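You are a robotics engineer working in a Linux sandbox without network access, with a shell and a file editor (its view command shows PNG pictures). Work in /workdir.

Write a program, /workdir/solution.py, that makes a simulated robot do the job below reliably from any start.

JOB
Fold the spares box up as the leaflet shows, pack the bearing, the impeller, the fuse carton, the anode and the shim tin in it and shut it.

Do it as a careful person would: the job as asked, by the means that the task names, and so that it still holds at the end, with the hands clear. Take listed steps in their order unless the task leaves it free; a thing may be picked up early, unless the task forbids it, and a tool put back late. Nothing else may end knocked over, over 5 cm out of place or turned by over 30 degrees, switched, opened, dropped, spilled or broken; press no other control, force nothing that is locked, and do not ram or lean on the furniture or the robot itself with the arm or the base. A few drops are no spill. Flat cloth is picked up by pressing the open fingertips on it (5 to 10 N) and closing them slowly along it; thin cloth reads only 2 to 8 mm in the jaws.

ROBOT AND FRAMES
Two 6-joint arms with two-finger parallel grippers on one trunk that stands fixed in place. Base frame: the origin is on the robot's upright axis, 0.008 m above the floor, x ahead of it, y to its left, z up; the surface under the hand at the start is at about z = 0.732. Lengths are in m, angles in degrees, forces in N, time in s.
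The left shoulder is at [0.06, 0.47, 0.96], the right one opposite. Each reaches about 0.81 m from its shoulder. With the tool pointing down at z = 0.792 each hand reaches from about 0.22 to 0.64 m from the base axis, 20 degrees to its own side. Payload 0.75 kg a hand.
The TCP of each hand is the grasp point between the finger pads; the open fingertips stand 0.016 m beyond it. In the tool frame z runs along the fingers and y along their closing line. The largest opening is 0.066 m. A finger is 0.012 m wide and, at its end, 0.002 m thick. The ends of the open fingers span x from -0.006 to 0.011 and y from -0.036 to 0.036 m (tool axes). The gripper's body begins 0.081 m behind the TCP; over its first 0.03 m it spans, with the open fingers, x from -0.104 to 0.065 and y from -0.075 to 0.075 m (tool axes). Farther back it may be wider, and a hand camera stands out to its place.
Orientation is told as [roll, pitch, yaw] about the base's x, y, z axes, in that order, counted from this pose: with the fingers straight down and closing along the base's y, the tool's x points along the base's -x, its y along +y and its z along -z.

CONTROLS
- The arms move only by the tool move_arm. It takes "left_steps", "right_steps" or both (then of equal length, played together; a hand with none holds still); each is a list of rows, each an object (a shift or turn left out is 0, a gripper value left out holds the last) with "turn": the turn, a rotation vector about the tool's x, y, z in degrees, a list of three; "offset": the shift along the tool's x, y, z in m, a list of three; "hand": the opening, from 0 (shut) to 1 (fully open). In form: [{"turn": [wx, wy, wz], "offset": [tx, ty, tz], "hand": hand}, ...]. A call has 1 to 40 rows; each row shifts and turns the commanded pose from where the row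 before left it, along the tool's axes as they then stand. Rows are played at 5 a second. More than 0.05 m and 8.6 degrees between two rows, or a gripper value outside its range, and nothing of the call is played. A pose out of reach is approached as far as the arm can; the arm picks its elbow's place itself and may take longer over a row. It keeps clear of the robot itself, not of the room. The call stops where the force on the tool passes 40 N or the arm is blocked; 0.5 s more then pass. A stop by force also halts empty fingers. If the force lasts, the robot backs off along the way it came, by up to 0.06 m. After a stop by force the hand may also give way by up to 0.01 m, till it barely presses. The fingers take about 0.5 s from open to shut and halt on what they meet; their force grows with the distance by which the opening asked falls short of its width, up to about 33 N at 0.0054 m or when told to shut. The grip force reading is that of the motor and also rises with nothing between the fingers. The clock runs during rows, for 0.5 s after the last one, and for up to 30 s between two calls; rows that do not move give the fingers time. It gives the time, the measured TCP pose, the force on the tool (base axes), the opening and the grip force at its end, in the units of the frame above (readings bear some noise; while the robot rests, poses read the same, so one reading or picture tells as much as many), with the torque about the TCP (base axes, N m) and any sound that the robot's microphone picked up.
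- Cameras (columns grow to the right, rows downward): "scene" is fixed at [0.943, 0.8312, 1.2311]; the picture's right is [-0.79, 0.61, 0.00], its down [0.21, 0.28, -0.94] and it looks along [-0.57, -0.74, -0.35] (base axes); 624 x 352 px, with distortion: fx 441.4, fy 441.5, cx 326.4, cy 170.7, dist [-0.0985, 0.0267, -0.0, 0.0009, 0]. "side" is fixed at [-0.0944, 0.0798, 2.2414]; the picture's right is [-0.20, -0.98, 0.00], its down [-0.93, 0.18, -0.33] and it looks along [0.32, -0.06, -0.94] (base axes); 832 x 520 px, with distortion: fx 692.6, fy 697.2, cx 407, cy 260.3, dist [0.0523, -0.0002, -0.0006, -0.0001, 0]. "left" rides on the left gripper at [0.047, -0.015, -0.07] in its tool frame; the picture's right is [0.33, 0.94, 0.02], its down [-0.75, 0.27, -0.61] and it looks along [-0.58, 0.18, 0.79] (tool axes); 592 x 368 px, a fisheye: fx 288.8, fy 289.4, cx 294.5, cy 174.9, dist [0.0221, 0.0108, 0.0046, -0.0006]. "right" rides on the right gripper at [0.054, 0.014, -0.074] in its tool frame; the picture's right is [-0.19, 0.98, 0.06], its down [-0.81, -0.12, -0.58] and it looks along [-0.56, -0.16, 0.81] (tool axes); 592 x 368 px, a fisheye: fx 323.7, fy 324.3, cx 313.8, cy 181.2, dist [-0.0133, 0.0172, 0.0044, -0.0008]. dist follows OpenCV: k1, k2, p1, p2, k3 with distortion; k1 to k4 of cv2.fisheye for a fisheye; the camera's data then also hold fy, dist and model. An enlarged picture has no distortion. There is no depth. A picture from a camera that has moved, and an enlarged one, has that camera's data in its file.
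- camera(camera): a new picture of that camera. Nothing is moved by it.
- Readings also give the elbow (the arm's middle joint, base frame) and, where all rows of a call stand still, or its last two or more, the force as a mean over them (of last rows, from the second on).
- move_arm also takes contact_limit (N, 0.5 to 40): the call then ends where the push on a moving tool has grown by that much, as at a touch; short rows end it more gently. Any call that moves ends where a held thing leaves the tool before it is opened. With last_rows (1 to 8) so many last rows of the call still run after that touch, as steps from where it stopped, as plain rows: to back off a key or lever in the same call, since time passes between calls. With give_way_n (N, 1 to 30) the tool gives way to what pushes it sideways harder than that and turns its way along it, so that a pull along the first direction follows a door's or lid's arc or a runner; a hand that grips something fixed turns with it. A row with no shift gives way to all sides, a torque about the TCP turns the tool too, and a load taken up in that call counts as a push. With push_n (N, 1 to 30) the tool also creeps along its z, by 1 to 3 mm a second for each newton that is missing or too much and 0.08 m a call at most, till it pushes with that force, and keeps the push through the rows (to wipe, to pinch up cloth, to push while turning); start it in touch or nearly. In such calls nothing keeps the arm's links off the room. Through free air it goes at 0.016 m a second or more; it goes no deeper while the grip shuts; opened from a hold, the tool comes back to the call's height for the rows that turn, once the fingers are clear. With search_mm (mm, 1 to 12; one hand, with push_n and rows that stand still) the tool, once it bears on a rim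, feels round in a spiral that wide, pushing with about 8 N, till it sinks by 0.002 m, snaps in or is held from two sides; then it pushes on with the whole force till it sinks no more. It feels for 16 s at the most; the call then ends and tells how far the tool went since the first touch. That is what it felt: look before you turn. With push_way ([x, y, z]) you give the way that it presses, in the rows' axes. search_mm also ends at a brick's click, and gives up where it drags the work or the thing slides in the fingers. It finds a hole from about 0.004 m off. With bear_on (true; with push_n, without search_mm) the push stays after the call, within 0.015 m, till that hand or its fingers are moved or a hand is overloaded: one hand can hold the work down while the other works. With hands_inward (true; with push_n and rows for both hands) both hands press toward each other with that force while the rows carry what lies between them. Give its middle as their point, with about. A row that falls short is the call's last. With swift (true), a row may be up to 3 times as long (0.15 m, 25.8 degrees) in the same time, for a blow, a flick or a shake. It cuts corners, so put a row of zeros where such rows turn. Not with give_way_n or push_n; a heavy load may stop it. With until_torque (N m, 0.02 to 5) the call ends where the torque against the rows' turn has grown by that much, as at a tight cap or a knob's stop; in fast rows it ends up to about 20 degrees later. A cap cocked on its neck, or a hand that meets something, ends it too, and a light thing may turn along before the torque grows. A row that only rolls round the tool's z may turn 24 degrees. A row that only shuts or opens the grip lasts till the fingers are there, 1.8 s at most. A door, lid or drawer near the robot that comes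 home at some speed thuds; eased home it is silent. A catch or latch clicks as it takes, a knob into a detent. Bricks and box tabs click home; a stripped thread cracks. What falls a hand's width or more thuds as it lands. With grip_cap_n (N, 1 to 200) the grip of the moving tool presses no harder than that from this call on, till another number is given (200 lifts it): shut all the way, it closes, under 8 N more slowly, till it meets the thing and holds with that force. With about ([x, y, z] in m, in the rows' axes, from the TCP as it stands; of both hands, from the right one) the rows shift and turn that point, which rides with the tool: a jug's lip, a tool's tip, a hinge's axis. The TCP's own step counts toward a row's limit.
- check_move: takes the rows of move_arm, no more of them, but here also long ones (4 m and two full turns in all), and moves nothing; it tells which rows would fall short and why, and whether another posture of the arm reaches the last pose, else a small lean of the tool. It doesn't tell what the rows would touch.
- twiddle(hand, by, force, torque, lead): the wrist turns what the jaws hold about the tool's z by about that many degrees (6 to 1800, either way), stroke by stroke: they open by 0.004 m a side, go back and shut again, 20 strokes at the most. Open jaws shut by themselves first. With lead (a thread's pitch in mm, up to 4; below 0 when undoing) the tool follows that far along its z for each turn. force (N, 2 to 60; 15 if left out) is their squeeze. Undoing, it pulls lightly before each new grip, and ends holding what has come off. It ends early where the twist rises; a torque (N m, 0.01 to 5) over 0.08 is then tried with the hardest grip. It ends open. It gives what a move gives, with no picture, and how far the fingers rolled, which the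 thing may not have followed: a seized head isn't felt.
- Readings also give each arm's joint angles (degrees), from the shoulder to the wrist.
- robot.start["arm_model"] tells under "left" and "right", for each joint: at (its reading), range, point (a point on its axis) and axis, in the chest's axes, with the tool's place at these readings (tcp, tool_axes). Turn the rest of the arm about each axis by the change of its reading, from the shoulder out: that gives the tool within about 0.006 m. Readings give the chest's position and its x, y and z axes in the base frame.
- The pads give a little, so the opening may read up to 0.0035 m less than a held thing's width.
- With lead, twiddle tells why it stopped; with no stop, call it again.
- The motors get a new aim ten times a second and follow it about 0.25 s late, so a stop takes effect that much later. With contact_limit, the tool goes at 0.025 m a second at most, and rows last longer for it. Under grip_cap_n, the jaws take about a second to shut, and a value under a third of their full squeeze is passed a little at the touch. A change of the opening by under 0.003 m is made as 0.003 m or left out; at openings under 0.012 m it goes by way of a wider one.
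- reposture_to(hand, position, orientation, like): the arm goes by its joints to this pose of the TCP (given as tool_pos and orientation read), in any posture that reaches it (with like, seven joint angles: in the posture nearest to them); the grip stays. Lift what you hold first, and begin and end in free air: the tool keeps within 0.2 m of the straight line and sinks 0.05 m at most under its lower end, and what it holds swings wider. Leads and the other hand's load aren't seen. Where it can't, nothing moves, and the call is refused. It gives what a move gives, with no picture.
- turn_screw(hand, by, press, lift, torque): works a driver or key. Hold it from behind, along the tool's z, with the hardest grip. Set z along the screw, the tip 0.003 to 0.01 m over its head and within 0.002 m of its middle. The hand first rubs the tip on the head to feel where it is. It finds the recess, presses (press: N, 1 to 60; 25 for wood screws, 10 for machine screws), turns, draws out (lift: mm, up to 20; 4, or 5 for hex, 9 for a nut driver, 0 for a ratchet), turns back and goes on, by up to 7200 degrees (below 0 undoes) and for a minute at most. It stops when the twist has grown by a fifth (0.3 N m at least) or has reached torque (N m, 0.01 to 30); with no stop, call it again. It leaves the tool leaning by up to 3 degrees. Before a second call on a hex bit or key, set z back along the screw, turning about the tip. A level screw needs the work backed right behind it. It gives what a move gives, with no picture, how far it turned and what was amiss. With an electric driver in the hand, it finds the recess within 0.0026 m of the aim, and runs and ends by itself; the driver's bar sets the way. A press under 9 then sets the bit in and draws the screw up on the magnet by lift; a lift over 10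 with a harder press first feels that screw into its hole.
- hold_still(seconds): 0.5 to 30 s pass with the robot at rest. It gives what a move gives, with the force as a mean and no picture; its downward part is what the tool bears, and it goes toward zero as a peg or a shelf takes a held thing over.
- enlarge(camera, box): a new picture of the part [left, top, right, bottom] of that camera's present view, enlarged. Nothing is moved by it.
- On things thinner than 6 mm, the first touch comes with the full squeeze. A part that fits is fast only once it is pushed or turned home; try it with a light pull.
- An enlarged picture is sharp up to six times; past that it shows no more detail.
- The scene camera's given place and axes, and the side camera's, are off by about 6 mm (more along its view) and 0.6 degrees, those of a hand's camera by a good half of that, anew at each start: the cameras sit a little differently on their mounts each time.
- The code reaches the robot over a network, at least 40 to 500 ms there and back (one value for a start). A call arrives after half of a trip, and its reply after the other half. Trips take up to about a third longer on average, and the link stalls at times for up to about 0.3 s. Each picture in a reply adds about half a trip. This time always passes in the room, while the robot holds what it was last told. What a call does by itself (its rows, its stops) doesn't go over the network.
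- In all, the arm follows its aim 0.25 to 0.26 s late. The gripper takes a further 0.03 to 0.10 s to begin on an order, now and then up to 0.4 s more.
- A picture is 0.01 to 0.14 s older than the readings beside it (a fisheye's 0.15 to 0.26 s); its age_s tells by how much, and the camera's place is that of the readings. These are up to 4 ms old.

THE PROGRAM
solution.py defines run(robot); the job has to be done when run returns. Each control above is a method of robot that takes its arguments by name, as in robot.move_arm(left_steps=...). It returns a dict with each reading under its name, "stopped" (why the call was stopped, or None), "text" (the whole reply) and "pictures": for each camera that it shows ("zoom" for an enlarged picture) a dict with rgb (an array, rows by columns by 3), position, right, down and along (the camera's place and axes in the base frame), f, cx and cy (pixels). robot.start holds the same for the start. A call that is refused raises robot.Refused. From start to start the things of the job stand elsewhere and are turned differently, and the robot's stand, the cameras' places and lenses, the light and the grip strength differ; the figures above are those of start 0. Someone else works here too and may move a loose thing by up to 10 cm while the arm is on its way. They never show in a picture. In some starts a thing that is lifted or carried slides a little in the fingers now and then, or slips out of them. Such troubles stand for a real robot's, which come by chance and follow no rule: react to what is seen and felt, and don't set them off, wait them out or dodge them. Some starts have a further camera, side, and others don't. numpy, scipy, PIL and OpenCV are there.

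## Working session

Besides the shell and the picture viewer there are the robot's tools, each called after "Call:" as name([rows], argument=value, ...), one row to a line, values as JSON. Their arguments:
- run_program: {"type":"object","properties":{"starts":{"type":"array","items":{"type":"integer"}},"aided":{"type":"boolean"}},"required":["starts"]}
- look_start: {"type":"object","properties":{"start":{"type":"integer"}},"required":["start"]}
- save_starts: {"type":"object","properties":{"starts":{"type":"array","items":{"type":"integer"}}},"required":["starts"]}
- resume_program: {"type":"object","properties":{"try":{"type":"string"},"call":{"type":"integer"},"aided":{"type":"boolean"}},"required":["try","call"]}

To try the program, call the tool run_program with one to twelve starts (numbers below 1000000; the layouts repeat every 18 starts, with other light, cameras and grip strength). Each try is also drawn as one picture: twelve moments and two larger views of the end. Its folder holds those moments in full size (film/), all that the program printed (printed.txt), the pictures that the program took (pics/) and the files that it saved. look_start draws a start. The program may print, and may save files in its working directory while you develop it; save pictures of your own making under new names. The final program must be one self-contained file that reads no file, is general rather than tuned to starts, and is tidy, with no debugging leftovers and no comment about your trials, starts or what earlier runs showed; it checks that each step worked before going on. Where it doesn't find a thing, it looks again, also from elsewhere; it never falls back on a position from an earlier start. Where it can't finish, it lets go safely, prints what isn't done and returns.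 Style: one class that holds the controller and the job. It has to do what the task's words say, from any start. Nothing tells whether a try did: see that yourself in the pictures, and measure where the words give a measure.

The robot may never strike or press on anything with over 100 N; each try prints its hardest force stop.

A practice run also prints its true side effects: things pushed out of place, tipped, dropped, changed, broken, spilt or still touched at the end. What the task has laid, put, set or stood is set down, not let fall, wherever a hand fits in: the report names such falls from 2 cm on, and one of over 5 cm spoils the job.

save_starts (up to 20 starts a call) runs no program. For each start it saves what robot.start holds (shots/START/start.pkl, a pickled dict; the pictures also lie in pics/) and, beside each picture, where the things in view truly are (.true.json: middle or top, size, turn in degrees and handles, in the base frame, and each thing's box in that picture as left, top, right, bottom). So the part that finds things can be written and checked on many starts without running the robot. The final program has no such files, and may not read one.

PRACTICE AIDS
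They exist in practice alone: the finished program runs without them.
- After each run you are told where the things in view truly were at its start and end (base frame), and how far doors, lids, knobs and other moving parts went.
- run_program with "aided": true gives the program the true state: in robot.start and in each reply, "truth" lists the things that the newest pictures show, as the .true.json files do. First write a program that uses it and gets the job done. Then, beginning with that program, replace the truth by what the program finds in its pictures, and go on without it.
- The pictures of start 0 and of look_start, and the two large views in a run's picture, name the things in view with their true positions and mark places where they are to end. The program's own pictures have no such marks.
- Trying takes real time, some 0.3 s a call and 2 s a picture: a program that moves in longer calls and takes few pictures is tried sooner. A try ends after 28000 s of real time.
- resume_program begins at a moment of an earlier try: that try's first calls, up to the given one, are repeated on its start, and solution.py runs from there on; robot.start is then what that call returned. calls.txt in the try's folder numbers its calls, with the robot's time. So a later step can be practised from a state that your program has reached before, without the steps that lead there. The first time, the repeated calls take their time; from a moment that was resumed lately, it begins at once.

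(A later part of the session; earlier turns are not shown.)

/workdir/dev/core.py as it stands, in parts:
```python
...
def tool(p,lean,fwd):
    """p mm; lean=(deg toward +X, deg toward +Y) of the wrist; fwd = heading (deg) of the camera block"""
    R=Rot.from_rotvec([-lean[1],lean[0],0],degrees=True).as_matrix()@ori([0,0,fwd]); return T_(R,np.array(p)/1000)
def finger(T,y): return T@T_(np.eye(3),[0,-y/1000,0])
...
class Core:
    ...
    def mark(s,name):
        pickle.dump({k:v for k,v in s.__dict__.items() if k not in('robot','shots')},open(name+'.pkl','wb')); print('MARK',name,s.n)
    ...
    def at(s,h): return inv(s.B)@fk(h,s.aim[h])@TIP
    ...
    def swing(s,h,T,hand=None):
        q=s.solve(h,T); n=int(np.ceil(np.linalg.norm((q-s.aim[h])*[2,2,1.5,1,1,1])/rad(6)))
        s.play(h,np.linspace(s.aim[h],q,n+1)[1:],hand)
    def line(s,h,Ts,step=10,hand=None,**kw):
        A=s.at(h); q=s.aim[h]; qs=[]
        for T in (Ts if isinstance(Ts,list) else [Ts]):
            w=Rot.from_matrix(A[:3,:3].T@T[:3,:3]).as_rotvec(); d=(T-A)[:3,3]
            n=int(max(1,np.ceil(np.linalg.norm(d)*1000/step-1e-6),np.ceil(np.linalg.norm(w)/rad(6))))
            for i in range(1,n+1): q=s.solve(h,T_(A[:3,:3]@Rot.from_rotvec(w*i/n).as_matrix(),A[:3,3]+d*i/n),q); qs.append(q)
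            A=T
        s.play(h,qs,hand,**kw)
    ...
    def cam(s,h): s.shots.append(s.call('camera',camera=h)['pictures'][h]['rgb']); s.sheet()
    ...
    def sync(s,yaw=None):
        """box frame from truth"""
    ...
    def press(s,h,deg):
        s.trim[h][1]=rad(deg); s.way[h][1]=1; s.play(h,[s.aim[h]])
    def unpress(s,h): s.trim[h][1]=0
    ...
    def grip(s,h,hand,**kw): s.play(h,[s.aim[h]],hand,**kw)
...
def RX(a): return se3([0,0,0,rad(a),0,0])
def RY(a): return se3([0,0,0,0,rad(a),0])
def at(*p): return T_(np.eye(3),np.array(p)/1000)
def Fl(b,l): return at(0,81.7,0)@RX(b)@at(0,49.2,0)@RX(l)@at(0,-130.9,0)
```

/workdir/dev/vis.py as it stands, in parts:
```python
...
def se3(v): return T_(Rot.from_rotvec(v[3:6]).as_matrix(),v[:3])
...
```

Call:
resume_program(try="049_start9", call=285, aided=true)

```text
start 9: the program ran to its end; ended at 586 s after 52 calls; force stops 0; side effects: sb box front is still touched; sb box inner is still touched; picture: runs/050_start9/film.png
truly, at the start (base frame, m): spares box middle [0.381, -0.103, 0.743], turned 21.0 degrees; bearing middle [0.384, -0.399, 0.752], turned 77.0 degrees; spares box inside top [0.38, -0.101, 0.744], turned 21.0 degrees; impeller middle [0.495, -0.364, 0.752], turned 123.0 degrees; fuse carton middle [0.675, -0.428, 0.751], turned -122.0 degrees; anode middle [0.54, 0.221, 0.751], turned 127.0 degrees; shim tin middle [0.339, 0.292, 0.752], turned -120.0 degrees; spares box lid middle [0.308, 0.091, 0.743], turned to 0.0 degrees (shut 90.0, open 0.0); spares box back wall middle [0.343, -0.003, 0.743], turned to -0.0 degrees (shut 90.0, open 0.0); spares box inner wall middle [0.438, -0.254, 0.743], turned to -0.0 degrees (shut 90.0, open 0.0); spares box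 right lid wing middle [0.411, 0.133, 0.743], turned to 0.0 degrees (shut 90.0, open 0.0); spares box wall top middle [0.428, -0.228, 0.743], turned to -0.0 degrees (shut 90.0, open 0.0); spares box left front ear middle [0.305, -0.246, 0.743], turned to -0.0 degrees (shut 90.0, open 0.0); spares box right back ear middle [0.457, 0.039, 0.743], turned to 0.0 degrees (shut 90.0, open 0.0); spares box front wall middle [0.418, -0.202, 0.743], turned to -0.0 degrees (shut 90.0, open 0.0); spares box lid flap middle [0.274, 0.182, 0.743], turned to 0.0 degrees (shut 90.0, open 0.0)
truly, at the end (base frame, m): spares box middle [0.367, -0.011, 0.743], turned -7.0 degrees; bearing middle [0.384, -0.399, 0.752], turned 77.0 degrees; spares box inside top [0.367, -0.009, 0.744], turned -7.0 degrees; impeller middle [0.495, -0.364, 0.752], turned 123.0 degrees; fuse carton middle [0.675, -0.428, 0.751], turned -122.0 degrees; anode middle [0.54, 0.221, 0.751], turned 127.0 degrees; shim tin middle [0.391, 0.266, 0.752], turned -119.0 degrees; spares box inner wall middle [0.358, -0.085, 0.769], turned to 98.4 degrees (shut 90.0, open 0.0); spares box front wall middle [0.357, -0.092, 0.768], turned to 90.4 degrees (shut 90.0, open 0.0); spares box wall top middle [0.358, -0.088, 0.792], turned to 82.1 degrees (shut 90.0, open 0.0); spares box right front ear middle [0.425, -0.097, 0.768], turned to 89.8 degrees (shut 90.0, open 0.0); spares box left front ear middle [0.29, -0.08, 0.768], turned to 89.8 degrees (shut 90.0, open 0.0); spares box right side middle [0.463, -0.023, 0.768], turned to 89.0 degrees (shut 90.0, open 0.0); spares box left side middle [0.271, 0.001, 0.768], turned to 88.9 degrees (shut 90.0, open 0.0); spares box lid flap middle [0.403, 0.274, 0.785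], turned to -68.0 degrees (shut 90.0, open 0.0); spares box lid middle [0.392, 0.189, 0.78], turned to -3.9 degrees (shut 90.0, open 0.0)
truly, parts that move: spares box lid turns from 90 (shut) to 0 (open) degrees: 0 at the start, -14.6 to 24.1 on the way, -3.9 at the end; spares box back wall turns from 90 (shut) to 0 (open) degrees: -0 at the start, -1.7 to 77.7 on the way, 27.8 at the end; spares box inner wall turns from 90 (shut) to 0 (open) degrees: -0 at the start, -0 to 99.5 on the way, 98.4 at the end; spares box right lid wing turns from 90 (shut) to 0 (open) degrees: 0 at the start, 0 to 115.4 on the way, 57.9 at the end; spares box wall top turns from 90 (shut) to 0 (open) degrees: -0 at the start, -0 to 82.1 on the way, 82.1 at the end; spares box left front ear turns from 90 (shut) to 0 (open) degrees: -0 at the start, -0 to 90 on the way, 89.8 at the end; spares box right back ear turns from 90 (shut) to 0 (open) degrees: 0 at the start, 0 to 92.7 on the way, 92.2 at the end; spares box front wall turns from 90 (shut) to 0 (open) degrees: -0 at the start, -0 to 90.5 on the way, 90.4 at the end
grip l7 lf0 rlw0 :None w2 N33 P5 @-0,0,-3 | 
120 l1 lf-26 rlw115 :None w2 N33 P-9 @-1,0,-2 | 
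off lf-10 rlw58 :None w20 N0 P-8 @-1,0,-2 | 
in l17 lf-10 rlw86 :None w16 N8 P7 @-8,-1,3 | 
pinch l11 lf-10 rlw87 :None w0 N25 P5 @-9,-1,3 | 
off lf-10 rlw58 :None w56 N0 P-8 @-9,-1,3 | 
grip l12 lf-108 llw0 :None w28 N33 P8 @-6,-4,3 | 
120 l-15 lf-71 llw114 :None w2 N33 P3 @3,-8,-1 | 
off lf-71 llw58 :None w20 N0 P-10 @3,-7,-1 | 
in l1 lf-71 llw35 :None w13 N1 P6 @13,-7,-8 | 
pinch l4 lf-71 llw3 :None w2 N33 P6 @13,-7,-8 | 
off lf-70 llw23 :None w56 N0 P-10 @13,-7,-8 | 
MARK a 327
flap l0 lf-70 llw23 :None w0 N26 P5 @13,-7,-7 | 
60 l0 lf-70 llw23 :None w0 N26 P0 @12,-7,-7 | 
120 l-6 lf-70 rlw58 llw23 :None w0 N26 P4 @12,-7,-7 | 
off l-4 lf-68 :None w26 N0 P-8 @12,-7,-7 | 
MARK b 337
```

```bash
cd /workdir
cat > solution.py <<'E'
import sys; sys.path.insert(0,'/workdir/dev')
from core import *
def RZ(a): return se3([0,0,0,0,0,rad(a)])
def run(robot):
    s=Core(robot,'/workdir/runs/048_start9/a.pkl'); h='right'; L='left'
    def rec(a,ks='bw l lf rlw llw',h=L): print(a,*[f"{k}{s.ang[k]}" for k in ks.split() if k in s.ang],end=' '); s.rec('',h,'x'); print()
    Tilt=lambda a:at(0,-83,2)@RX(a)@at(0,83,0); T=lambda x,y,z,f=0:tool([x,y,z],[0,90],f)
    G=s.at(h); Up=at(0,0,12)@Tilt(20); F=at(0,0,10)@Tilt(19)@Fl(-2,-1); Y=RZ(30)
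    s.swing(L,F@T(-50,370,60)@RX(6),hand=1)
    s.unpress(h); s.line(h,Up@G)
    K=lambda y:at(-30,y,0)@Y@T(0,0,0)
    s.line(L,[F@at(-20,0,0)@K(350),F@K(295)],step=20); s.grip(L,0,grip_cap_n=200); rec('grip')
    if s.r['left_opening']<.001 and s.ang: return
    s.line(h,Tilt(8)@G); s.line(L,Fl(20,12)@K(299)); s.line(h,G)
    H=lambda x,y,z:tool([x,y,z],[0,-28],-75)
    s.grip(h,.5); s.line(h,at(0,0,60)@G,step=20); s.swing(h,H(-20,25,85),hand=1); s.line(h,H(-20,35,4),step=15); s.press(h,2.5); rec('down')
    s.line(L,[Fl(b,12-b/15)@K(308)@RX(-b/6) for b in(30,45,60,75,92)],step=20); rec(92,'bw l lf rbe lbe')
    s.line(L,[Fl(b,3)@K(301) for b in(80,65,50,38)],step=20); s.grip(L,.5); s.line(L,Fl(38,3)@at(-30,0,0)@K(355),step=20); rec('off'); s.sync(); s.mark('a')
    A=Fl(s.ang.get('bw',36),s.ang.get('l',2))
    for g in(-1,1):
        W=lambda a,y:A@at(92*g,0,0)@RY(-g*a)@T(26*g,y,0)
        s.line(L,W(0,350),hand=.7,step=30); s.line(L,W(0,251),step=20); s.grip(L,0); rec('grip')
        s.line(L,[W(a,251) for a in range(10,81,10)]); rec(80)
        s.line(L,[W(a,251) for a in range(70,39,-10)]); s.grip(L,.3); s.line(L,W(40,350),step=20); rec('off')
    s.mark('b')
    for g in(1,-1):
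        s.unpress(h); s.line(h,at(0,0,30)@s.at(h),step=15); s.line(h,[H(-10*g,60,85),H(-10*g,105,85),H(-10*g,122,4)] if g>0 else [H(-10*g,122,34),H(-10*g,122,4)],step=15); s.press(h,2.5); rec('hold')
        P=lambda x,z:finger(tool([g*(92+x),205,z],[0,10],90),-33*g)
        s.swing(L,P(50,70),hand=1); s.line(L,P(50,8),step=20)
        s.line(L,[P(30,10),P(18,24),P(0,33),P(-16,29),P(-26,19),P(-31,9),P(-31,5)]); rec('in'); s.press(L,1.2); rec('flat'); s.cam(L); s.unpress(L); s.line(L,[P(-25,25),P(-5,70)],step=20); rec('off')
    s.unpress(h); s.line(h,[H(0,105,85),H(0,25,85),H(0,25,4)],step=20); s.press(h,2); rec('end'); s.sync(); s.mark('c')
E
python3 dev/dry.py; grep -n "finger(" runs/024_start9/solution.py; python3 - <<'E'
import sys; sys.path.insert(0,'/workdir/dev')
from core import *
print(finger(tool([100,205,0],[0,10],90),-33)[:3,3])
E
```

```text
dry ok
10:        P=lambda u,z,l=0:finger(tool([g*(96.6+u),-35,z],[-g*l,-12],-90),33*g)
[ 0.067  0.205 -0.   ]
```

Call:
resume_program(try="048_start9", call=263, aided=true)

```text
start 9: the program crashed; ended at 455 s after 6 calls; force stops 0; side effects: sb box front is still touched; sb box inner is still touched; sb box flap is still touched; picture: runs/051_start9/film.png
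truly, at the start (base frame, m): spares box middle [0.381, -0.103, 0.743], turned 21.0 degrees; bearing middle [0.384, -0.399, 0.752], turned 77.0 degrees; spares box inside top [0.38, -0.101, 0.744], turned 21.0 degrees; impeller middle [0.495, -0.364, 0.752], turned 123.0 degrees; fuse carton middle [0.675, -0.428, 0.751], turned -122.0 degrees; anode middle [0.54, 0.221, 0.751], turned 127.0 degrees; shim tin middle [0.339, 0.292, 0.752], turned -120.0 degrees; spares box lid middle [0.308, 0.091, 0.743], turned to 0.0 degrees (shut 90.0, open 0.0); spares box back wall middle [0.343, -0.003, 0.743], turned to -0.0 degrees (shut 90.0, open 0.0); spares box inner wall middle [0.438, -0.254, 0.743], turned to -0.0 degrees (shut 90.0, open 0.0); spares box right lid wing middle [0.411, 0.133, 0.743], turned to 0.0 degrees (shut 90.0, open 0.0); spares box wall top middle [0.428, -0.228, 0.743], turned to -0.0 degrees (shut 90.0, open 0.0); spares box left front ear middle [0.305, -0.246, 0.743], turned to -0.0 degrees (shut 90.0, open 0.0); spares box right back ear middle [0.457, 0.039, 0.743], turned to 0.0 degrees (shut 90.0, open 0.0); spares box front wall middle [0.418, -0.202, 0.743], turned to -0.0 degrees (shut 90.0, open 0.0); spares box lid flap middle [0.274, 0.182, 0.743], turned to 0.0 degrees (shut 90.0, open 0.0)
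truly, at the end (base frame, m): spares box middle [0.359, -0.089, 0.763], turned 4.0 degrees; bearing middle [0.384, -0.399, 0.752], turned 77.0 degrees; spares box inside top [0.359, -0.087, 0.765], turned 4.0 degrees; impeller middle [0.495, -0.364, 0.752], turned 123.0 degrees; fuse carton middle [0.675, -0.428, 0.751], turned -122.0 degrees; anode middle [0.54, 0.221, 0.751], turned 127.0 degrees; shim tin middle [0.339, 0.292, 0.752], turned -120.0 degrees; spares box inner wall middle [0.365, -0.167, 0.774], turned to 99.0 degrees (shut 90.0, open 0.0); spares box wall top middle [0.366, -0.174, 0.796], turned to 81.5 degrees (shut 90.0, open 0.0); spares box front wall middle [0.365, -0.173, 0.771], turned to 90.5 degrees (shut 90.0, open 0.0); spares box lid flap middle [0.34, 0.193, 0.869], turned to -9.1 degrees (shut 90.0, open 0.0); spares box left front ear middle [0.298, -0.175, 0.773], turned to 90.0 degrees (shut 90.0, open 0.0); spares box lid middle [0.346, 0.106, 0.83], turned to 4.9 degrees (shut 90.0, open 0.0); spares box right side middle [0.456, -0.087, 0.786], turned to 89.0 degrees (shut 90.0, open 0.0); spares box left lid wing middle [0.235, 0.1, 0.833], turned to 0.1 degrees (shut 90.0, open 0.0); spares box left side middle [0.263, -0.101, 0.788], turned to 88.9 degrees (shut 90.0, open 0.0)
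truly, parts that move: spares box lid turns from 90 (shut) to 0 (open) degrees: 0 at the start, -1.8 to 4.9 on the way, 4.9 at the end; spares box back wall turns from 90 (shut) to 0 (open) degrees: -0 at the start, -0 to -0 on the way, -0 at the end; spares box inner wall turns from 90 (shut) to 0 (open) degrees: -0 at the start, -0 to 99.5 on the way, 99 at the end; spares box right lid wing turns from 90 (shut) to 0 (open) degrees: 0 at the start, 0 to 0 on the way, 0 at the end; spares box wall top turns from 90 (shut) to 0 (open) degrees: -0 at the start, -0 to 81.5 on the way, 81.5 at the end; spares box left front ear turns from 90 (shut) to 0 (open) degrees: -0 at the start, -0 to 90 on the way, 90 at the end; spares box right back ear turns from 90 (shut) to 0 (open) degrees: 0 at the start, 0 to 92.7 on the way, 92.7 at the end; spares box front wall turns from 90 (shut) to 0 (open) degrees: -0 at the start, -0 to 90.5 on the way, 90.5 at the end
grip l-2 lf2 llw0 :None w2 N33 P7 @2,-6,4 tilt19 | 
Traceback (most recent call last):
  File "solution.py", line 14, in run
    s.line(h,Tilt(8)@G); s.line(L,Fl(20,12)@K(299)); s.line(h,G)
                         ~~~~~~^^^^^^^^^^^^^^^^^^^^
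  File "/workdir/dev/core.py", line 82, in line
    for i in range(1,n+1): q=s.solve(h,T_(A[:3,:3]@Rot.from_rotvec(w*i/n).as_matrix(),A[:3,3]+d*i/n),q); qs.append(q)
                             ~~~~~~~^^^^^^^^^^^^^^^^^^^^^^^^^^^^^^^^^^^^^^^^^^^^^^^^^^^^^^^^^^^^^^^^^^^
  File "/workdir/dev/core.py", line 42, in solve
    if q is None or (q<QLO+.03).any() or (q>QHI-.03).any(): raise Exception(f'reach {h} {T[:3,3]} {q if q is None else np.degrees(q)}')
                                                            ^^^^^^^^^^^^^^^^^^^^^^^^^^^^^^^^^^^^^^^^^^^^^^^^^^^^^^^^^^^^^^^^^^^^^^^^^^^
Exception: reach left [-0.03   0.27   0.106] [ -47.079   12.491  153.793 -174.917   49.012  105.996]
```

```bash
cd /workdir
cat dev/cal1.py dev/cal2.py; cat runs/005_start9/solution.py
```

```text
import pickle,sys
from vis import *
from PIL import Image
log=pickle.load(open('../runs/005_start9/log.pkl','rb'))
B=T_(Rz(np.radians(20.6)),[.381,-.103,.7443])
out=[];ims=[]
for l in log:
    if l[0] not in HANDS: continue
    h,r,c,qc=l; uv=outline(c); D=rays(c,uv); C0=inv(B)@camT(c)
    def res(x,pw):
        C=C0@se3(x); d=D@C[:3,:3].T; t=C[2,3]/np.maximum(-d[:,2],.05); return np.r_[look(C[:3,3]+t[:,None]*d)/t*c['f'],x*pw/[.02,.02,.02,.06,.06,.06]]
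    x=np.zeros(6)
    for sc,pw in((15,30),(5,10),(1.5,1),(.5,.1)): s=least_squares(res,x,loss='cauchy',f_scale=sc,args=(pw,),x_scale=[.01]*3+[.05]*3); x=s.x
    sd=np.sqrt(np.diag(np.linalg.inv(s.jac.T@s.jac)))*1.5
    Ct=B@C0@se3(x); T=meas(r,h); Tt=Ct@inv(camT(c))@T
    inl=np.mean(np.abs(s.fun)<1)
    print(h[0],np.degrees(measq(r,h)).round(0),len(uv),round(inl,2),((Tt-T)[:3,3]*1000).round(1),Rot.from_matrix(Tt[:3,:3]@T[:3,:3].T).as_rotvec(degrees=True).round(1),(sd[:3].max()*1000).round(1))
    out.append((h,ik(h,T,measq(r,h)),qc,Ct,inv(T)@camT(c),inl,s.jac.T@s.jac,np.r_[r[h+'_force'],r[h+'_wrist_torque']]))
pickle.dump(out,open('cal1.pkl','wb'))
import pickle,sys
from vis import *
np.set_printoptions(suppress=True,linewidth=170)
out=pickle.load(open('cal1.pkl','rb'))
def grav(h,q):
    P,A,T=chain(h,q); s,e,w=P[0],P[2],P[3]
    ms=[(1,.79,s+.69*(e-s)),(2,.32,e+.35*(w-e)),(3,.41,e+.84*(w-e)),(4,.115,w+.047*T[:3,2]),(5,.42,ap(T,[-.034,0,-.105])),(5,.17,ap(T,[0,0,-.045]))]
    return np.array([sum(A[j]@np.cross(c-P[j],[0,0,-9.81*m]) for k,m,c in ms if k>=j) for j in range(6)])
if __name__=='__main__':
  for h in HANDS:
    D=[o for o in out if o[0]==h and o[5]>.75]
    G=[grav(h,o[1]) for o in D]; W=[np.linalg.cholesky(np.linalg.inv(np.linalg.inv(o[6])*4+np.diag([.0003]*3+[.001]*3)**2)).T for o in D]
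    qm=np.mean([o[1] for o in D],0)
    feats={'off':lambda o,g:np.ones(6),'comp':lambda o,g:g,'gain':lambda o,g:o[1]-qm,'gsign':lambda o,g:np.tanh(g/.02),'fric':lambda o,g:np.tanh((o[2]-o[1])/.002)}
    for use in (['off'],['off','comp'],['off','gain'],['off','gsign'],['off','comp','gsign'],['off','comp','gain'],['off','comp','gsign','gain'],['off','comp','gsign','fric']):
        def res(x,raw=False):
            r=[]
            for o,g,w in zip(D,G,W):
                dq=sum(x[12+6*k:18+6*k]*feats[u](o,g) for k,u in enumerate(use))
                e=log3(inv(o[3])@se3(x[6:12])@fk(h,o[1]+dq)@o[4]@se3(x[:6])); r.append(e if raw else w@e)
            return np.array(r) if raw else np.r_[np.concatenate(r),x[:6]/([.004]*3+[.008]*3),x[6:12]/([.0005]*3+[1e-4,1e-4,.002]),x[12:]/.1]
        s=least_squares(res,np.zeros(12+6*len(use)),loss='soft_l1')
        print(h,len(D),use,'cost',round(s.cost),'med',(np.median(np.abs(res(s.x,True)),0)*1000).round(1),'cam',(s.x[:6]*1000).round(1))
        print('     ',*[np.degrees(s.x[12+6*k:18+6*k]).round(2) for k in range(len(use))])
  for h in HANDS:
    D=[o for o in out if o[0]==h]
    tau=np.array([jac(h,o[1]).T@o[7] for o in D]); dq=np.degrees([o[1]-o[2] for o in D]); G=np.array([grav(h,o[1]) for o in D])
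    for j in range(6):
        A=np.c_[tau[:,j],G[:,j],np.ones(len(D))]; k=np.linalg.lstsq(A,dq[:,j],rcond=None)[0]
        print(h,j,'deg/Nm, deg/gNm, c',k.round(2),'rms',(A@k-dq[:,j]).std().round(2),'tau',np.percentile(tau[:,j],[5,95]).round(2),'dq',np.percentile(dq[:,j],[5,95]).round(2))
import sys,pickle; sys.path.insert(0,'/workdir/dev')
from geo import *
from lib0 import B
def run(robot):
    b=B(robot); log=[]
    r=robot.start; Q={}
    for h in HANDS:
        T=T_(ori([0,0,0]),[.35,.42 if h=='left' else -.42,1.0])
        r=robot.reposture_to(hand=h,position=T[:3,3].tolist(),orientation=[0,0,0]); Q[h]=ik(h,T)
        print(h,r['time_s'],r[h+'_tool_pos'],r[h+'_orientation'],r[h+'_force'])
    def goq(h,q,hand=None):
        n=int(max(1,np.ceil(np.linalg.norm((q-Q[h])*[2,2,1.5,1,1,1])/np.radians(5)))); rows=[]; T=fk(h,Q[h])
        for i in range(n):
            U=fk(h,Q[h]+(q-Q[h])*(i+1)/n); D=np.linalg.inv(T)@U; T=U
            rows.append({'offset':D[:3,3].tolist(),'turn':Rot.from_matrix(D[:3,:3]).as_rotvec(degrees=True).tolist()})
            if hand is not None: rows[-1]['hand']=hand
        for k in range(0,n,40): r=robot.move_arm(**{h+'_steps':rows[k:k+40]})
        Q[h]=q
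        print(h,r['time_s'],np.degrees(q).round(0),np.degrees(measq(r,h)-q).round(1),r['stopped'])
        return r
    P=np.array([0.40,-0.05,1.15])
    cam=robot.start['pictures']['side']['position']
    x=(P-cam)/np.linalg.norm(P-cam); z=np.array([.1,.9,0]); z-=x*(x@z); z/=np.linalg.norm(z)
    q=ik('right',T_(np.column_stack([x,np.cross(z,x),z]),P),np.radians([40,0,120,0,-40,0]))
    for roll in (0,-90):
      for hand in (0,1):
        r=goq('right',q+np.radians([0,0,0,0,0,roll]),hand); T=meas(r,'right')
        for d,half in((.1,230),(.03,75)): log.append(('grip',r,b.zoom('side',T[:3,3]-d*T[:3,2],half)['pictures']['zoom']))
    rng=np.random.default_rng(0)
    for h in ('right','left'):
        k=0
        while k<30:
            az=50 if h=='right' else -50
            R=Rot.from_rotvec(np.r_[rng.uniform(-35,35,2),0],degrees=True).as_matrix()@ori([0,0,az+rng.uniform(-130,130)])
            p=np.array([rng.uniform(.33,.4),rng.uniform(-.25,.2),rng.uniform(.82,.93)])
            T=T_(R,p); q=ik(h,T)
            if q is None or (q<QLO+.15).any() or (q>QHI-.15).any() or q[4]<.4: continue
            al=R@[-.57,0,.8]; c=p+R@[.05,0,-.07]
            if al[2]>-.55: continue
            g=c+al*(.744-c[2])/al[2]
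            if np.hypot(g[0]-.36,(g[1]+.04)*.6)>.09: continue
            if min((p+R@v)[0] for v in ([-.11,0,-.1],[0,.08,-.08],[0,-.08,-.08],[.07,0,-.07]))<.25: continue
            r=goq(h,q,1 if k<28 else 0); k+=1
            log.append((h,r,robot.camera(camera=h)['pictures'][h],q))
            if k in(28,30): log.append((h+'zoom',r,robot.enlarge(camera=h,box=[160,40,460,226])['pictures']['zoom']))
        goq(h,ik(h,T_(ori([0,0,0]),[.35,.42 if h=='left' else -.42,1.0])))
    pickle.dump(log,open('log.pkl','wb'))
```

```bash
cd /workdir; for r in 024 028 029 039 040 043; do echo "#### $r"; tail -n +3 runs/${r}_start9/solution.py; done
```

```text
#### 024
sin=lambda a:np.sin(rad(a)); cos=lambda a:np.cos(rad(a))
def run(robot):
    s=Core(robot,'/workdir/runs/021_start9/rs0.pkl'); h='right'
    s.swing(h,tool([100,-50,80],[0,-10],-90),hand=1)
    for g,n,th in((1,'rs',29),(-1,'ls',7)):
        H=lambda z:tool([-g*15,55,z],[0,30],-90)
        s.swing('left',H(70),hand=1); s.line('left',[H(18),H(6)]); s.press('left',2.5); s.show('left',33); s.show('left',-33)
        P=lambda u,z,l=0:finger(tool([g*(96.6+u),-35,z],[-g*l,-12],-90),33*g)
        s0=49*sin(th)-1; u0=49*cos(th)
        s.line(h,[P(u0+5,70),P(u0+5,14),P(u0+5,3)],step=15); s.rec('d',h,n)
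        s0=min(s0,12)
        for a in (th,th+12,45,60,75,90): s.line(h,P(49*cos(a)-9*cos(a)-3,max(3,49*sin(a)-s0-3))); s.rec(a,h,n)
        for a in (110,130,150,165,178): s.line(h,P(36*cos(a)-3*sin(a),36*sin(a)+4,-2)); s.rec(a,h,n)
        s.cam(h)
        s.line(h,[P(36*cos(a),36*sin(a)+4,-2) for a in(160,140,120,100,80)]+[P(10,70)]); s.rec('off',h,n); print()
        s.unpress('left'); s.line('left',H(70)); s.sync(); s.mark(n)
    s.zoom('scene')
#### 028
sin=lambda a:np.sin(rad(a)); cos=lambda a:np.cos(rad(a))
def run(robot):
    s=Core(robot,'/workdir/runs/026_start9/a.pkl'); h='right'
    for g,n in((1,'rfe'),):
        P=lambda a,z=12,r=46:finger(tool([g*(100-r*sin(a)),-78-r*cos(a),z],[0,-12],-90),33*g)
        s.line(h,[P(-25,80),P(-25)],step=20,hand=1)
        last=-25
        for a in (30,70,100,120,135):
            s.line(h,[P(b) for b in np.linspace(last,a,1+(a-last)//12)[1:]]); last=a; s.rec(a,h,n); print(s.ang.get(n[0]+'s'),end=' ')
        s.line(h,[P(b) for b in(120,100,80,60)]+[P(60,80)],step=20); s.rec('off')
    H=lambda z:tool([0,55,z],[0,30],-90)
    s.unpress('left'); s.line('left',[H(70),tool([0,130,70],[0,30],-90)],step=20); s.swing(h,tool([0,-160,90],[0,0],0)); s.sync(); s.mark('a')
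    th=0
    for k in range(2):
        s.stroke(h,crease(0,-130.6,-90),54.6,th,'wt',2.5,0,1); s.rec('E'); th=s.ang.get('wt',0)+s.ang.get('iw',0)
        if th>8: break
    s.mark('b'); s.zoom('scene')
#### 029
sin=lambda a:np.sin(rad(a)); cos=lambda a:np.cos(rad(a))
def run(robot):
    s=Core(robot,'/workdir/runs/028_start9/b.pkl'); h='right'
    def rec(a): print(a,*[f"{k}{s.ang.get(k,'?')}" for k in('fw','wt','iw','lfe','rfe','ls','rs')],end=' '); s.rec('',h,'x'); print()
    P=lambda y,z:tool([0,y-5,z],[0,-20],-90)
    s.swing(h,P(-196,50),hand=.6); s.line(h,[P(-196,12),P(-196,3)])
    H=lambda z:tool([0,40,z],[0,25],90)
    s.swing('left',H(80)); s.line('left',[H(14),H(5)],step=20); s.press('left',2.5)
    def A(a): r=np.interp(a,[0,15,45],[104,95,85]); return P(-82-r*cos(a),max(3,r*sin(a)))
    last=-5
    for a in (10,30,60,90,108):
        s.line(h,[A(b) for b in np.linspace(last,a,1+(a-last)//5)[1:]]); last=a; rec(a)
    s.zoom('scene'); s.line(h,[A(b) for b in range(100,25,-10)]+[P(-170,130)],step=20); rec('off')
    Q=lambda y,z,w=66,l=0:finger(tool([0,y,z],[0,l],0),w/2)
    s.swing(h,Q(-170,130),hand=1); s.mark('a')
    s.line(h,[Q(-170,60)]+[Q(-82-88*cos(a),88*sin(a)) for a in range(35,101,13)],step=15); rec('B100')
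    for As in((115,130,145),(160,170,180)):
        s.line(h,[Q(-82-42*cos(a),50+42*sin(a)) for a in As]); rec(As[-1])
    s.zoom('scene'); s.mark('b')
    for As in((0,10,20),(30,40,50),(60,70),(80,90)):
        ws=[12+35*cos(a)+max(0,20-a)*.5 for a in As]
        s.poses(h,[Q(-73+35*cos(a),50-35*sin(a),w) for a,w in zip(As,ws)],[w/66 for w in ws],grip_cap_n=200); rec(180+As[-1])
    s.grip(h,0); rec('shut'); s.cam(h); s.grip(h,.5); rec('open'); s.line(h,Q(-62,100,33),step=20); rec('off'); s.cam(h); s.zoom('scene'); s.mark('c')
#### 039
sin=lambda a:np.sin(rad(a)); cos=lambda a:np.cos(rad(a))
def run(robot):
    s=Core(robot,'/workdir/runs/029_start9/a.pkl'); h='right'
    def rec(a): print(a,(ap(s.tip(h),[0,s.r[h+'_opening']/2,0])*1000).round(),*[f"{k}{s.ang[k]}" for k in('fw','wt','iw','lfe','rfe','ls','rs') if k in s.ang],end=' '); s.rec('',h,'x'); print()
    H=lambda z,x=97:tool([x,25,z],[0,38],-90)
    s.unpress('left'); s.line('left',tool([0,90,90],[0,32],90),step=20); s.swing('left',H(90,104)); s.sync(); s.line('left',[H(50,104),H(28)])
    s.grip('left',0,grip_cap_n=200); s.press('left',1.2)
    P=lambda y,z,w,lx,ly,f,sq:finger(tool([-55,y,z],[lx,ly],f),w/2)
    K=np.array([(-158,70,66,0,-16,-78,0),(-125,86,66,-5,-10,-78,0),(-75,90,66,-15,0,-78,0),(-48,74,66,-24,8,-78,0),(-40,56,66,-24,8,-78,0),(-40,56,44,-24,8,-78,5),(-39,56,44,-24,8,-78,5),(-38,38,44,-20,8,-78,3),(-45,26,46,-20,8,-78,0),(-45,26,66,-6,0,-78,0),(-48,26,66,0,-6,0,0),(-51,24,35,0,-6,0,0),(-59,18,26,0,-5,0,0),(-68,14,17,0,-2,0,0),(-73,12,10,0,0,0,0)])
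    s.swing(h,P(-170,115,*K[0,2:]),hand=1); s.line(h,P(*K[0]),step=20); s.mark('a')
    for a,b in zip(K,K[1:]):
        L=np.linspace(a,b,2+int(np.abs(a-b).max()/6))[1:]; s.poses(h,[P(*k) for k in L],list((L[:,2]-L[:,6])/66),grip_cap_n=12 if b[6] else 200)
        if b[0]>-70: rec(b[:3])
        if s.r['stopped']: s.cam(h); return
    s.grip(h,0); rec('shut'); s.cam(h); s.mark('b'); s.grip(h,.5); rec('open'); s.line(h,tool([-57,-78,100],[0,0],0),step=20); rec('off'); s.cam(h); s.mark('c')
#### 040
def run(robot):
    s=Core(robot,'/workdir/runs/039_start9/b.pkl'); h='right'
    def rec(a): print(a,(ap(s.tip(h),[0,s.r[h+'_opening']/2,0])*1000).round(),*[f"{k}{s.ang[k]}" for k in('fw','wt','iw','ls','rs') if k in s.ang],end=' '); s.rec('',h,'x'); print()
    W=lambda:s.r[h+'_opening']*1000
    P=lambda y,z,w,l:finger(tool([-52,y,z],[0,l],0),w/2)
    s.poses(h,[P(-60,19,28,0)],28/66); rec('open')
    s.poses(h,[P(-58,14,30,4),P(-58,10,30,8),P(-58,10,30,12)],30/66); rec('low')
    s.poses(h,[P(-63,10,24,12)],0); rec('shut')
    for k in range(3):
        w=W(); s.poses(h,[P(-88+w*.8,10,w*.8,12-6*k)],0); rec('follow')
    s.cam(h); s.poses(h,[P(-78,10,10,0)],0); s.press(h,1.5); rec('press'); s.unpress(h); s.grip(h,.5); rec('open'); s.line(h,tool([-57,-78,100],[0,0],0),step=20); rec('off'); s.cam(h); s.mark('c')
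#### 043
sin=lambda a:np.sin(rad(a)); cos=lambda a:np.cos(rad(a))
def run(robot):
    s=Core(robot,'/workdir/runs/042_start9/a.pkl'); h='right'; L='left'
    def rec(a,ks='fw wt iw',h=h): print(a,*[f"{k}{s.ang[k]}" for k in ks.split() if k in s.ang],end=' '); s.rec('',h,'x'); print()
    G=lambda z,l=0:tool([0,-78.4,z],[0,l],0)
    s.unpress(h); s.grip(h,.3); s.line(h,[G(30),G(15)]); rec('open')
    for cap in (200,12,12):
        s.grip(h,0,grip_cap_n=cap); s.grip(h,0); rec(cap); s.grip(h,.25)
    rec('open'); s.grip(h,0); s.line(h,[G(15,3),G(15,6),G(15,9)]); rec('roll'); s.grip(h,.25); rec('open'); s.line(h,G(15)); s.grip(h,0,grip_cap_n=200); s.line(h,[G(15,3),G(15,6)]); rec('roll'); s.grip(h,.3); rec('open')
    s.line(h,G(22)); s.grip(h,0); s.press(h,1.5); s.sync()
    s.swing(L,tool([0,300,90],[0,0],0)); prise(s,L,crease(0,283.8,90),41.5,'lf',2.7,-1); s.mark('b')
    P=lambda y,z,l:tool([0,y+5,z],[0,l],90)
    s.swing(L,P(334,60,20),hand=.6); s.line(L,[P(334,14,20),P(334,4,20)],step=15)
    def A(a): r=np.interp(a,[0,4,12,40],[246,236,226,215]); return P(82+r*cos(a),max(4,r*sin(a)),np.interp(a,[20,60],[20,45]))
    last=-2
    for a in (10,30,60,90,100):
        s.line(L,[A(b) for b in np.linspace(last,a,1+(a-last)//3)[1:]],step=15); last=a; rec(a,'bw l lf rbe lbe',L)
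    s.zoom('scene',(0,100,50),.3); s.line(L,[A(b) for b in range(95,35,-5)]+[P(330,160,30)],step=20); rec('off','bw l lf rbe lbe',L); s.mark('c')
```

```bash
cd /workdir/dev; python3 cal2.py 2>&1 | head -32 | cut -c1-220; cat ../start0/pics/000_left.json | head -40 | tr -d '\n ' ; echo; python3 - <<'E'
import json
d=json.load(open('/workdir/shots/9/pics/000_side.true.json'))
d=d['things'] if isinstance(d,dict) else d
for t in d[:8]: print(t)
print([t['name'] for t in d])
E
```

```text
left 30 ['off'] cost 409 med [0.7 0.6 0.7 3.9 4.4 6.6] cam [ 2.9 -2.6  0.4  1.1  2.6  1.3]
      [ 0.31 -0.51 -0.37 -2.75 -0.51  1.22]
left 30 ['off', 'comp'] cost 384 med [0.8 0.5 0.8 2.9 3.5 7.6] cam [ 3.1 -3.7  2.8  0.2  1.9  0.9]
      [ 0.32  0.36 -0.45 -2.85 -0.73  1.14] [ 0.   -0.06  0.    0.67  0.47 -6.17]
left 30 ['off', 'gain'] cost 310 med [0.6 0.6 0.6 3.  3.6 5. ] cam [ 3.7 -3.7  1.8  1.4  0.9  0.1]
      [ 0.21 -0.03 -0.44 -2.81 -0.96  1.1 ] [-0.82 -0.67 -0.44 -0.66 -0.36 -0.34]
left 30 ['off', 'gsign'] cost 391 med [0.7 0.5 0.7 3.3 4.1 7. ] cam [ 3.1 -3.4  2.   0.5  1.9  0.8]
      [ 0.33 -0.19 -0.12 -2.81 -0.71  1.13] [ 0.   -0.19 -0.12  0.12  0.03 -0.32]
left 30 ['off', 'comp', 'gsign'] cost 382 med [0.7 0.6 0.8 3.3 4.2 7.3] cam [ 3.1 -3.8  2.9  0.1  2.1  1. ]
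      [ 0.32  0.16 -0.27 -2.85 -0.75  1.17] [ 0.   -0.06  0.05  0.74  0.67 -1.62] [-0.    0.16 -0.27  0.01 -0.04 -0.28]
left 30 ['off', 'comp', 'gain'] cost 307 med [0.6 0.6 0.5 2.4 3.6 5. ] cam [ 3.7 -3.6  1.3  2.1  1.3  0.4]
      [ 0.18 -1.89  0.57 -2.77 -0.94  1.08] [-0.    0.25 -0.36 -0.69  0.14 -0.23] [-0.82 -1.78 -0.61 -0.93 -0.4  -0.31]
left 30 ['off', 'comp', 'gsign', 'gain'] cost 303 med [0.6 0.6 0.6 3.2 3.5 5. ] cam [ 3.7 -3.4  0.9  2.4  1.3  0.5]
      [ 0.19 -1.04  0.42 -2.79 -1.    1.09] [ 0.    0.27 -0.45 -0.49  1.14 -1.53] [-0.   -1.04  0.42 -0.04 -0.13  0.09] [-0.94 -1.97 -0.7  -0.92 -0.32 -0.32]
left 30 ['off', 'comp', 'gsign', 'fric'] cost 261 med [0.4 0.6 0.5 3.9 2.9 2.5] cam [ 3.8 -3.6  2.3  2.1  1.7  0.9]
      [ 0.27  0.23 -0.51 -2.8  -0.95  1.17] [-0.   -0.07  0.24  0.9   0.23 -1.39] [ 0.    0.23 -0.51 -0.13 -0.07 -0.2 ] [-0.08  0.06 -0.02 -0.23 -0.12 -0.49]
right 22 ['off'] cost 247 med [ 1.9  2.   1.   7.6  8.2 12.3] cam [ 3.1 -1.4  3.9  5.2 -5.7 -4.9]
      [-2.39  0.89 -1.01  4.07  3.07 -1.74]
right 22 ['off', 'comp'] cost 235 med [ 2.3  2.2  0.8  6.3  7.6 11.6] cam [ 2.3 -2.4  6.9  5.6 -5.  -4.6]
      [-2.47  0.59 -0.09  4.21  3.31 -1.89] [-0.    0.   -0.32  1.66  0.48  1.63]
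right 22 ['off', 'gain'] cost 175 med [1.2 1.7 0.6 4.4 4.7 8. ] cam [ 1.5 -2.   6.9  7.5 -1.3 -1.6]
      [-2.5  -0.12  0.37  4.1   2.42 -1.42] [-0.8   0.14 -0.08 -0.96 -0.28 -0.5 ]
right 22 ['off', 'gsign'] cost 239 med [ 2.1  2.   0.9  6.7  7.9 11.9] cam [ 2.5 -2.1  4.8  4.5 -4.8 -4.5]
      [-2.54  0.29 -0.32  4.17  2.98 -1.74] [ 0.    0.29 -0.32  0.2  -0.05 -0.02]
right 22 ['off', 'comp', 'gsign'] cost 233 med [ 2.2  2.2  0.9  7.   8.2 11.4] cam [ 2.5 -2.4  6.3  5.1 -5.1 -4.8]
      [-2.45  0.35 -0.04  4.2   3.36 -1.87] [-0.    0.   -0.35  1.48  1.24  3.16] [ 0.    0.35 -0.04  0.03 -0.13 -0.09]
right 22 ['off', 'comp', 'gain'] cost 162 med [1.3 1.7 0.8 4.8 5.1 7. ] cam [ 2.  -0.7  3.7  7.3 -2.6 -2.7]
      [-2.13  0.25 -1.81  4.03  2.33 -1.37] [-0.    0.08  0.38 -0.48 -2.09 -5.66] [-0.95 -0.55 -0.   -0.81 -0.86 -0.54]
right 22 ['off', 'comp', 'gsign', 'gain'] cost 158 med [1.5 1.6 0.9 5.3 5.1 7.1] cam [ 2.2 -0.7  3.2  7.3 -2.8 -3. ]
      [-2.05  0.09 -0.73  3.98  2.41 -1.35] [ 0.    0.12  0.18 -1.28 -0.93 -3.23] [-0.    0.09 -0.73  0.07 -0.21 -0.11] [-0.98 -0.8  -0.15 -0.92 -1.   -0.53]
right 22 ['off', 'comp', 'gsign', 'fric'] cost 133 med [1.2 1.4 0.8 3.4 3.3 3.8] cam [ 2.4 -2.7  4.6  3.1 -1.6 -2.3]
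      [-2.21 -0.64 -0.71  4.03  2.75 -1.59] [ 0.   -0.03  0.19  0.42  0.49  5.73] [-0.   -0.64 -0.71 -0.01 -0.18 -0.15] [-0.12 -2.3  -0.04 -0.24 -0.17 -0.83]
{"position":[0.3647,0.5447,0.9977],"right":[-0.3285,0.9443,-0.0196],"down":[0.7679,0.2791,0.5766],"along":[0.55,0.1744,-0.8168],"f":288.8,"cx":294.5,"cy":174.9,"fy":289.4,"dist":[0.0221,0.0108,0.0046,-0.0006],"model":"fisheye","age_s":0.184}
{'name': 'spares box', 'centre': [0.381, -0.103, 0.743], 'size': [0.193, 0.163, 0.003], 'yaw': 21.0, 'tilt': 0, 'foot_top_z': [0.741, 0.744], 'box': [370, 214, 483, 342]}
{'name': 'bearing', 'centre': [0.384, -0.399, 0.752], 'size': [0.047, 0.047, 0.021], 'yaw': 77.0, 'tilt': 0, 'foot_top_z': [0.741, 0.762], 'box': [595, 310, 630, 343]}
{'name': 'spares box inside', 'top': [0.38, -0.101, 0.744], 'size': [0.166, 0.126], 'yaw': 21.0}
{'name': 'impeller', 'centre': [0.495, -0.364, 0.752], 'size': [0.052, 0.045, 0.021], 'yaw': 123.0, 'tilt': 0, 'foot_top_z': [0.741, 0.762], 'box': [588, 241, 617, 270]}
{'name': 'fuse carton', 'centre': [0.675, -0.428, 0.751], 'size': [0.056, 0.038, 0.02], 'yaw': -122.0, 'tilt': 0, 'foot_top_z': [0.741, 0.761], 'box': [664, 140, 691, 179]}
{'name': 'anode', 'centre': [0.54, 0.221, 0.751], 'size': [0.052, 0.03, 0.019], 'yaw': 127.0, 'tilt': 0, 'foot_top_z': [0.741, 0.76], 'box': [266, 118, 274, 124]}
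{'name': 'shim tin', 'centre': [0.339, 0.292, 0.752], 'size': [0.044, 0.044, 0.02], 'yaw': -120.0, 'tilt': 0, 'foot_top_z': [0.742, 0.762], 'box': [163, 216, 194, 246]}
{'name': 'spares box lid', 'centre': [0.308, 0.091, 0.743], 'moves': 'turns', 'axis': [0.94, 0.35, 0.0], 'pivot': [0.335, 0.019, 0.743], 'now': 0.0, 'shut_open': [90.0, 0.0], 'box': [244, 226, 345, 349]}
['spares box', 'bearing', 'spares box inside', 'impeller', 'fuse carton', 'anode', 'shim tin', 'spares box lid', 'spares box back wall', 'spares box inner wall', 'spares box right lid wing', 'spares box wall top', 'spares box left front ear', 'spares box right back ear', 'spares box front wall', 'spares box lid flap']
```

```bash
cd /workdir; python3 - <<'E'
from PIL import Image
import numpy as np
ims=[np.array(Image.open(f'shots/{k}/pics/000_{h}.png').convert('RGB')) for k,h in((0,'right'),(2,'left'),(4,'right'),(6,'right'),(8,'right'),(11,'left'),(12,'right'),(14,'left'),(16,'right'))]
Image.fromarray(np.vstack([np.hstack(ims[i:i+3]) for i in(0,3,6)])).save('/tmp/m.png')
E
```

```text
(no output)
```

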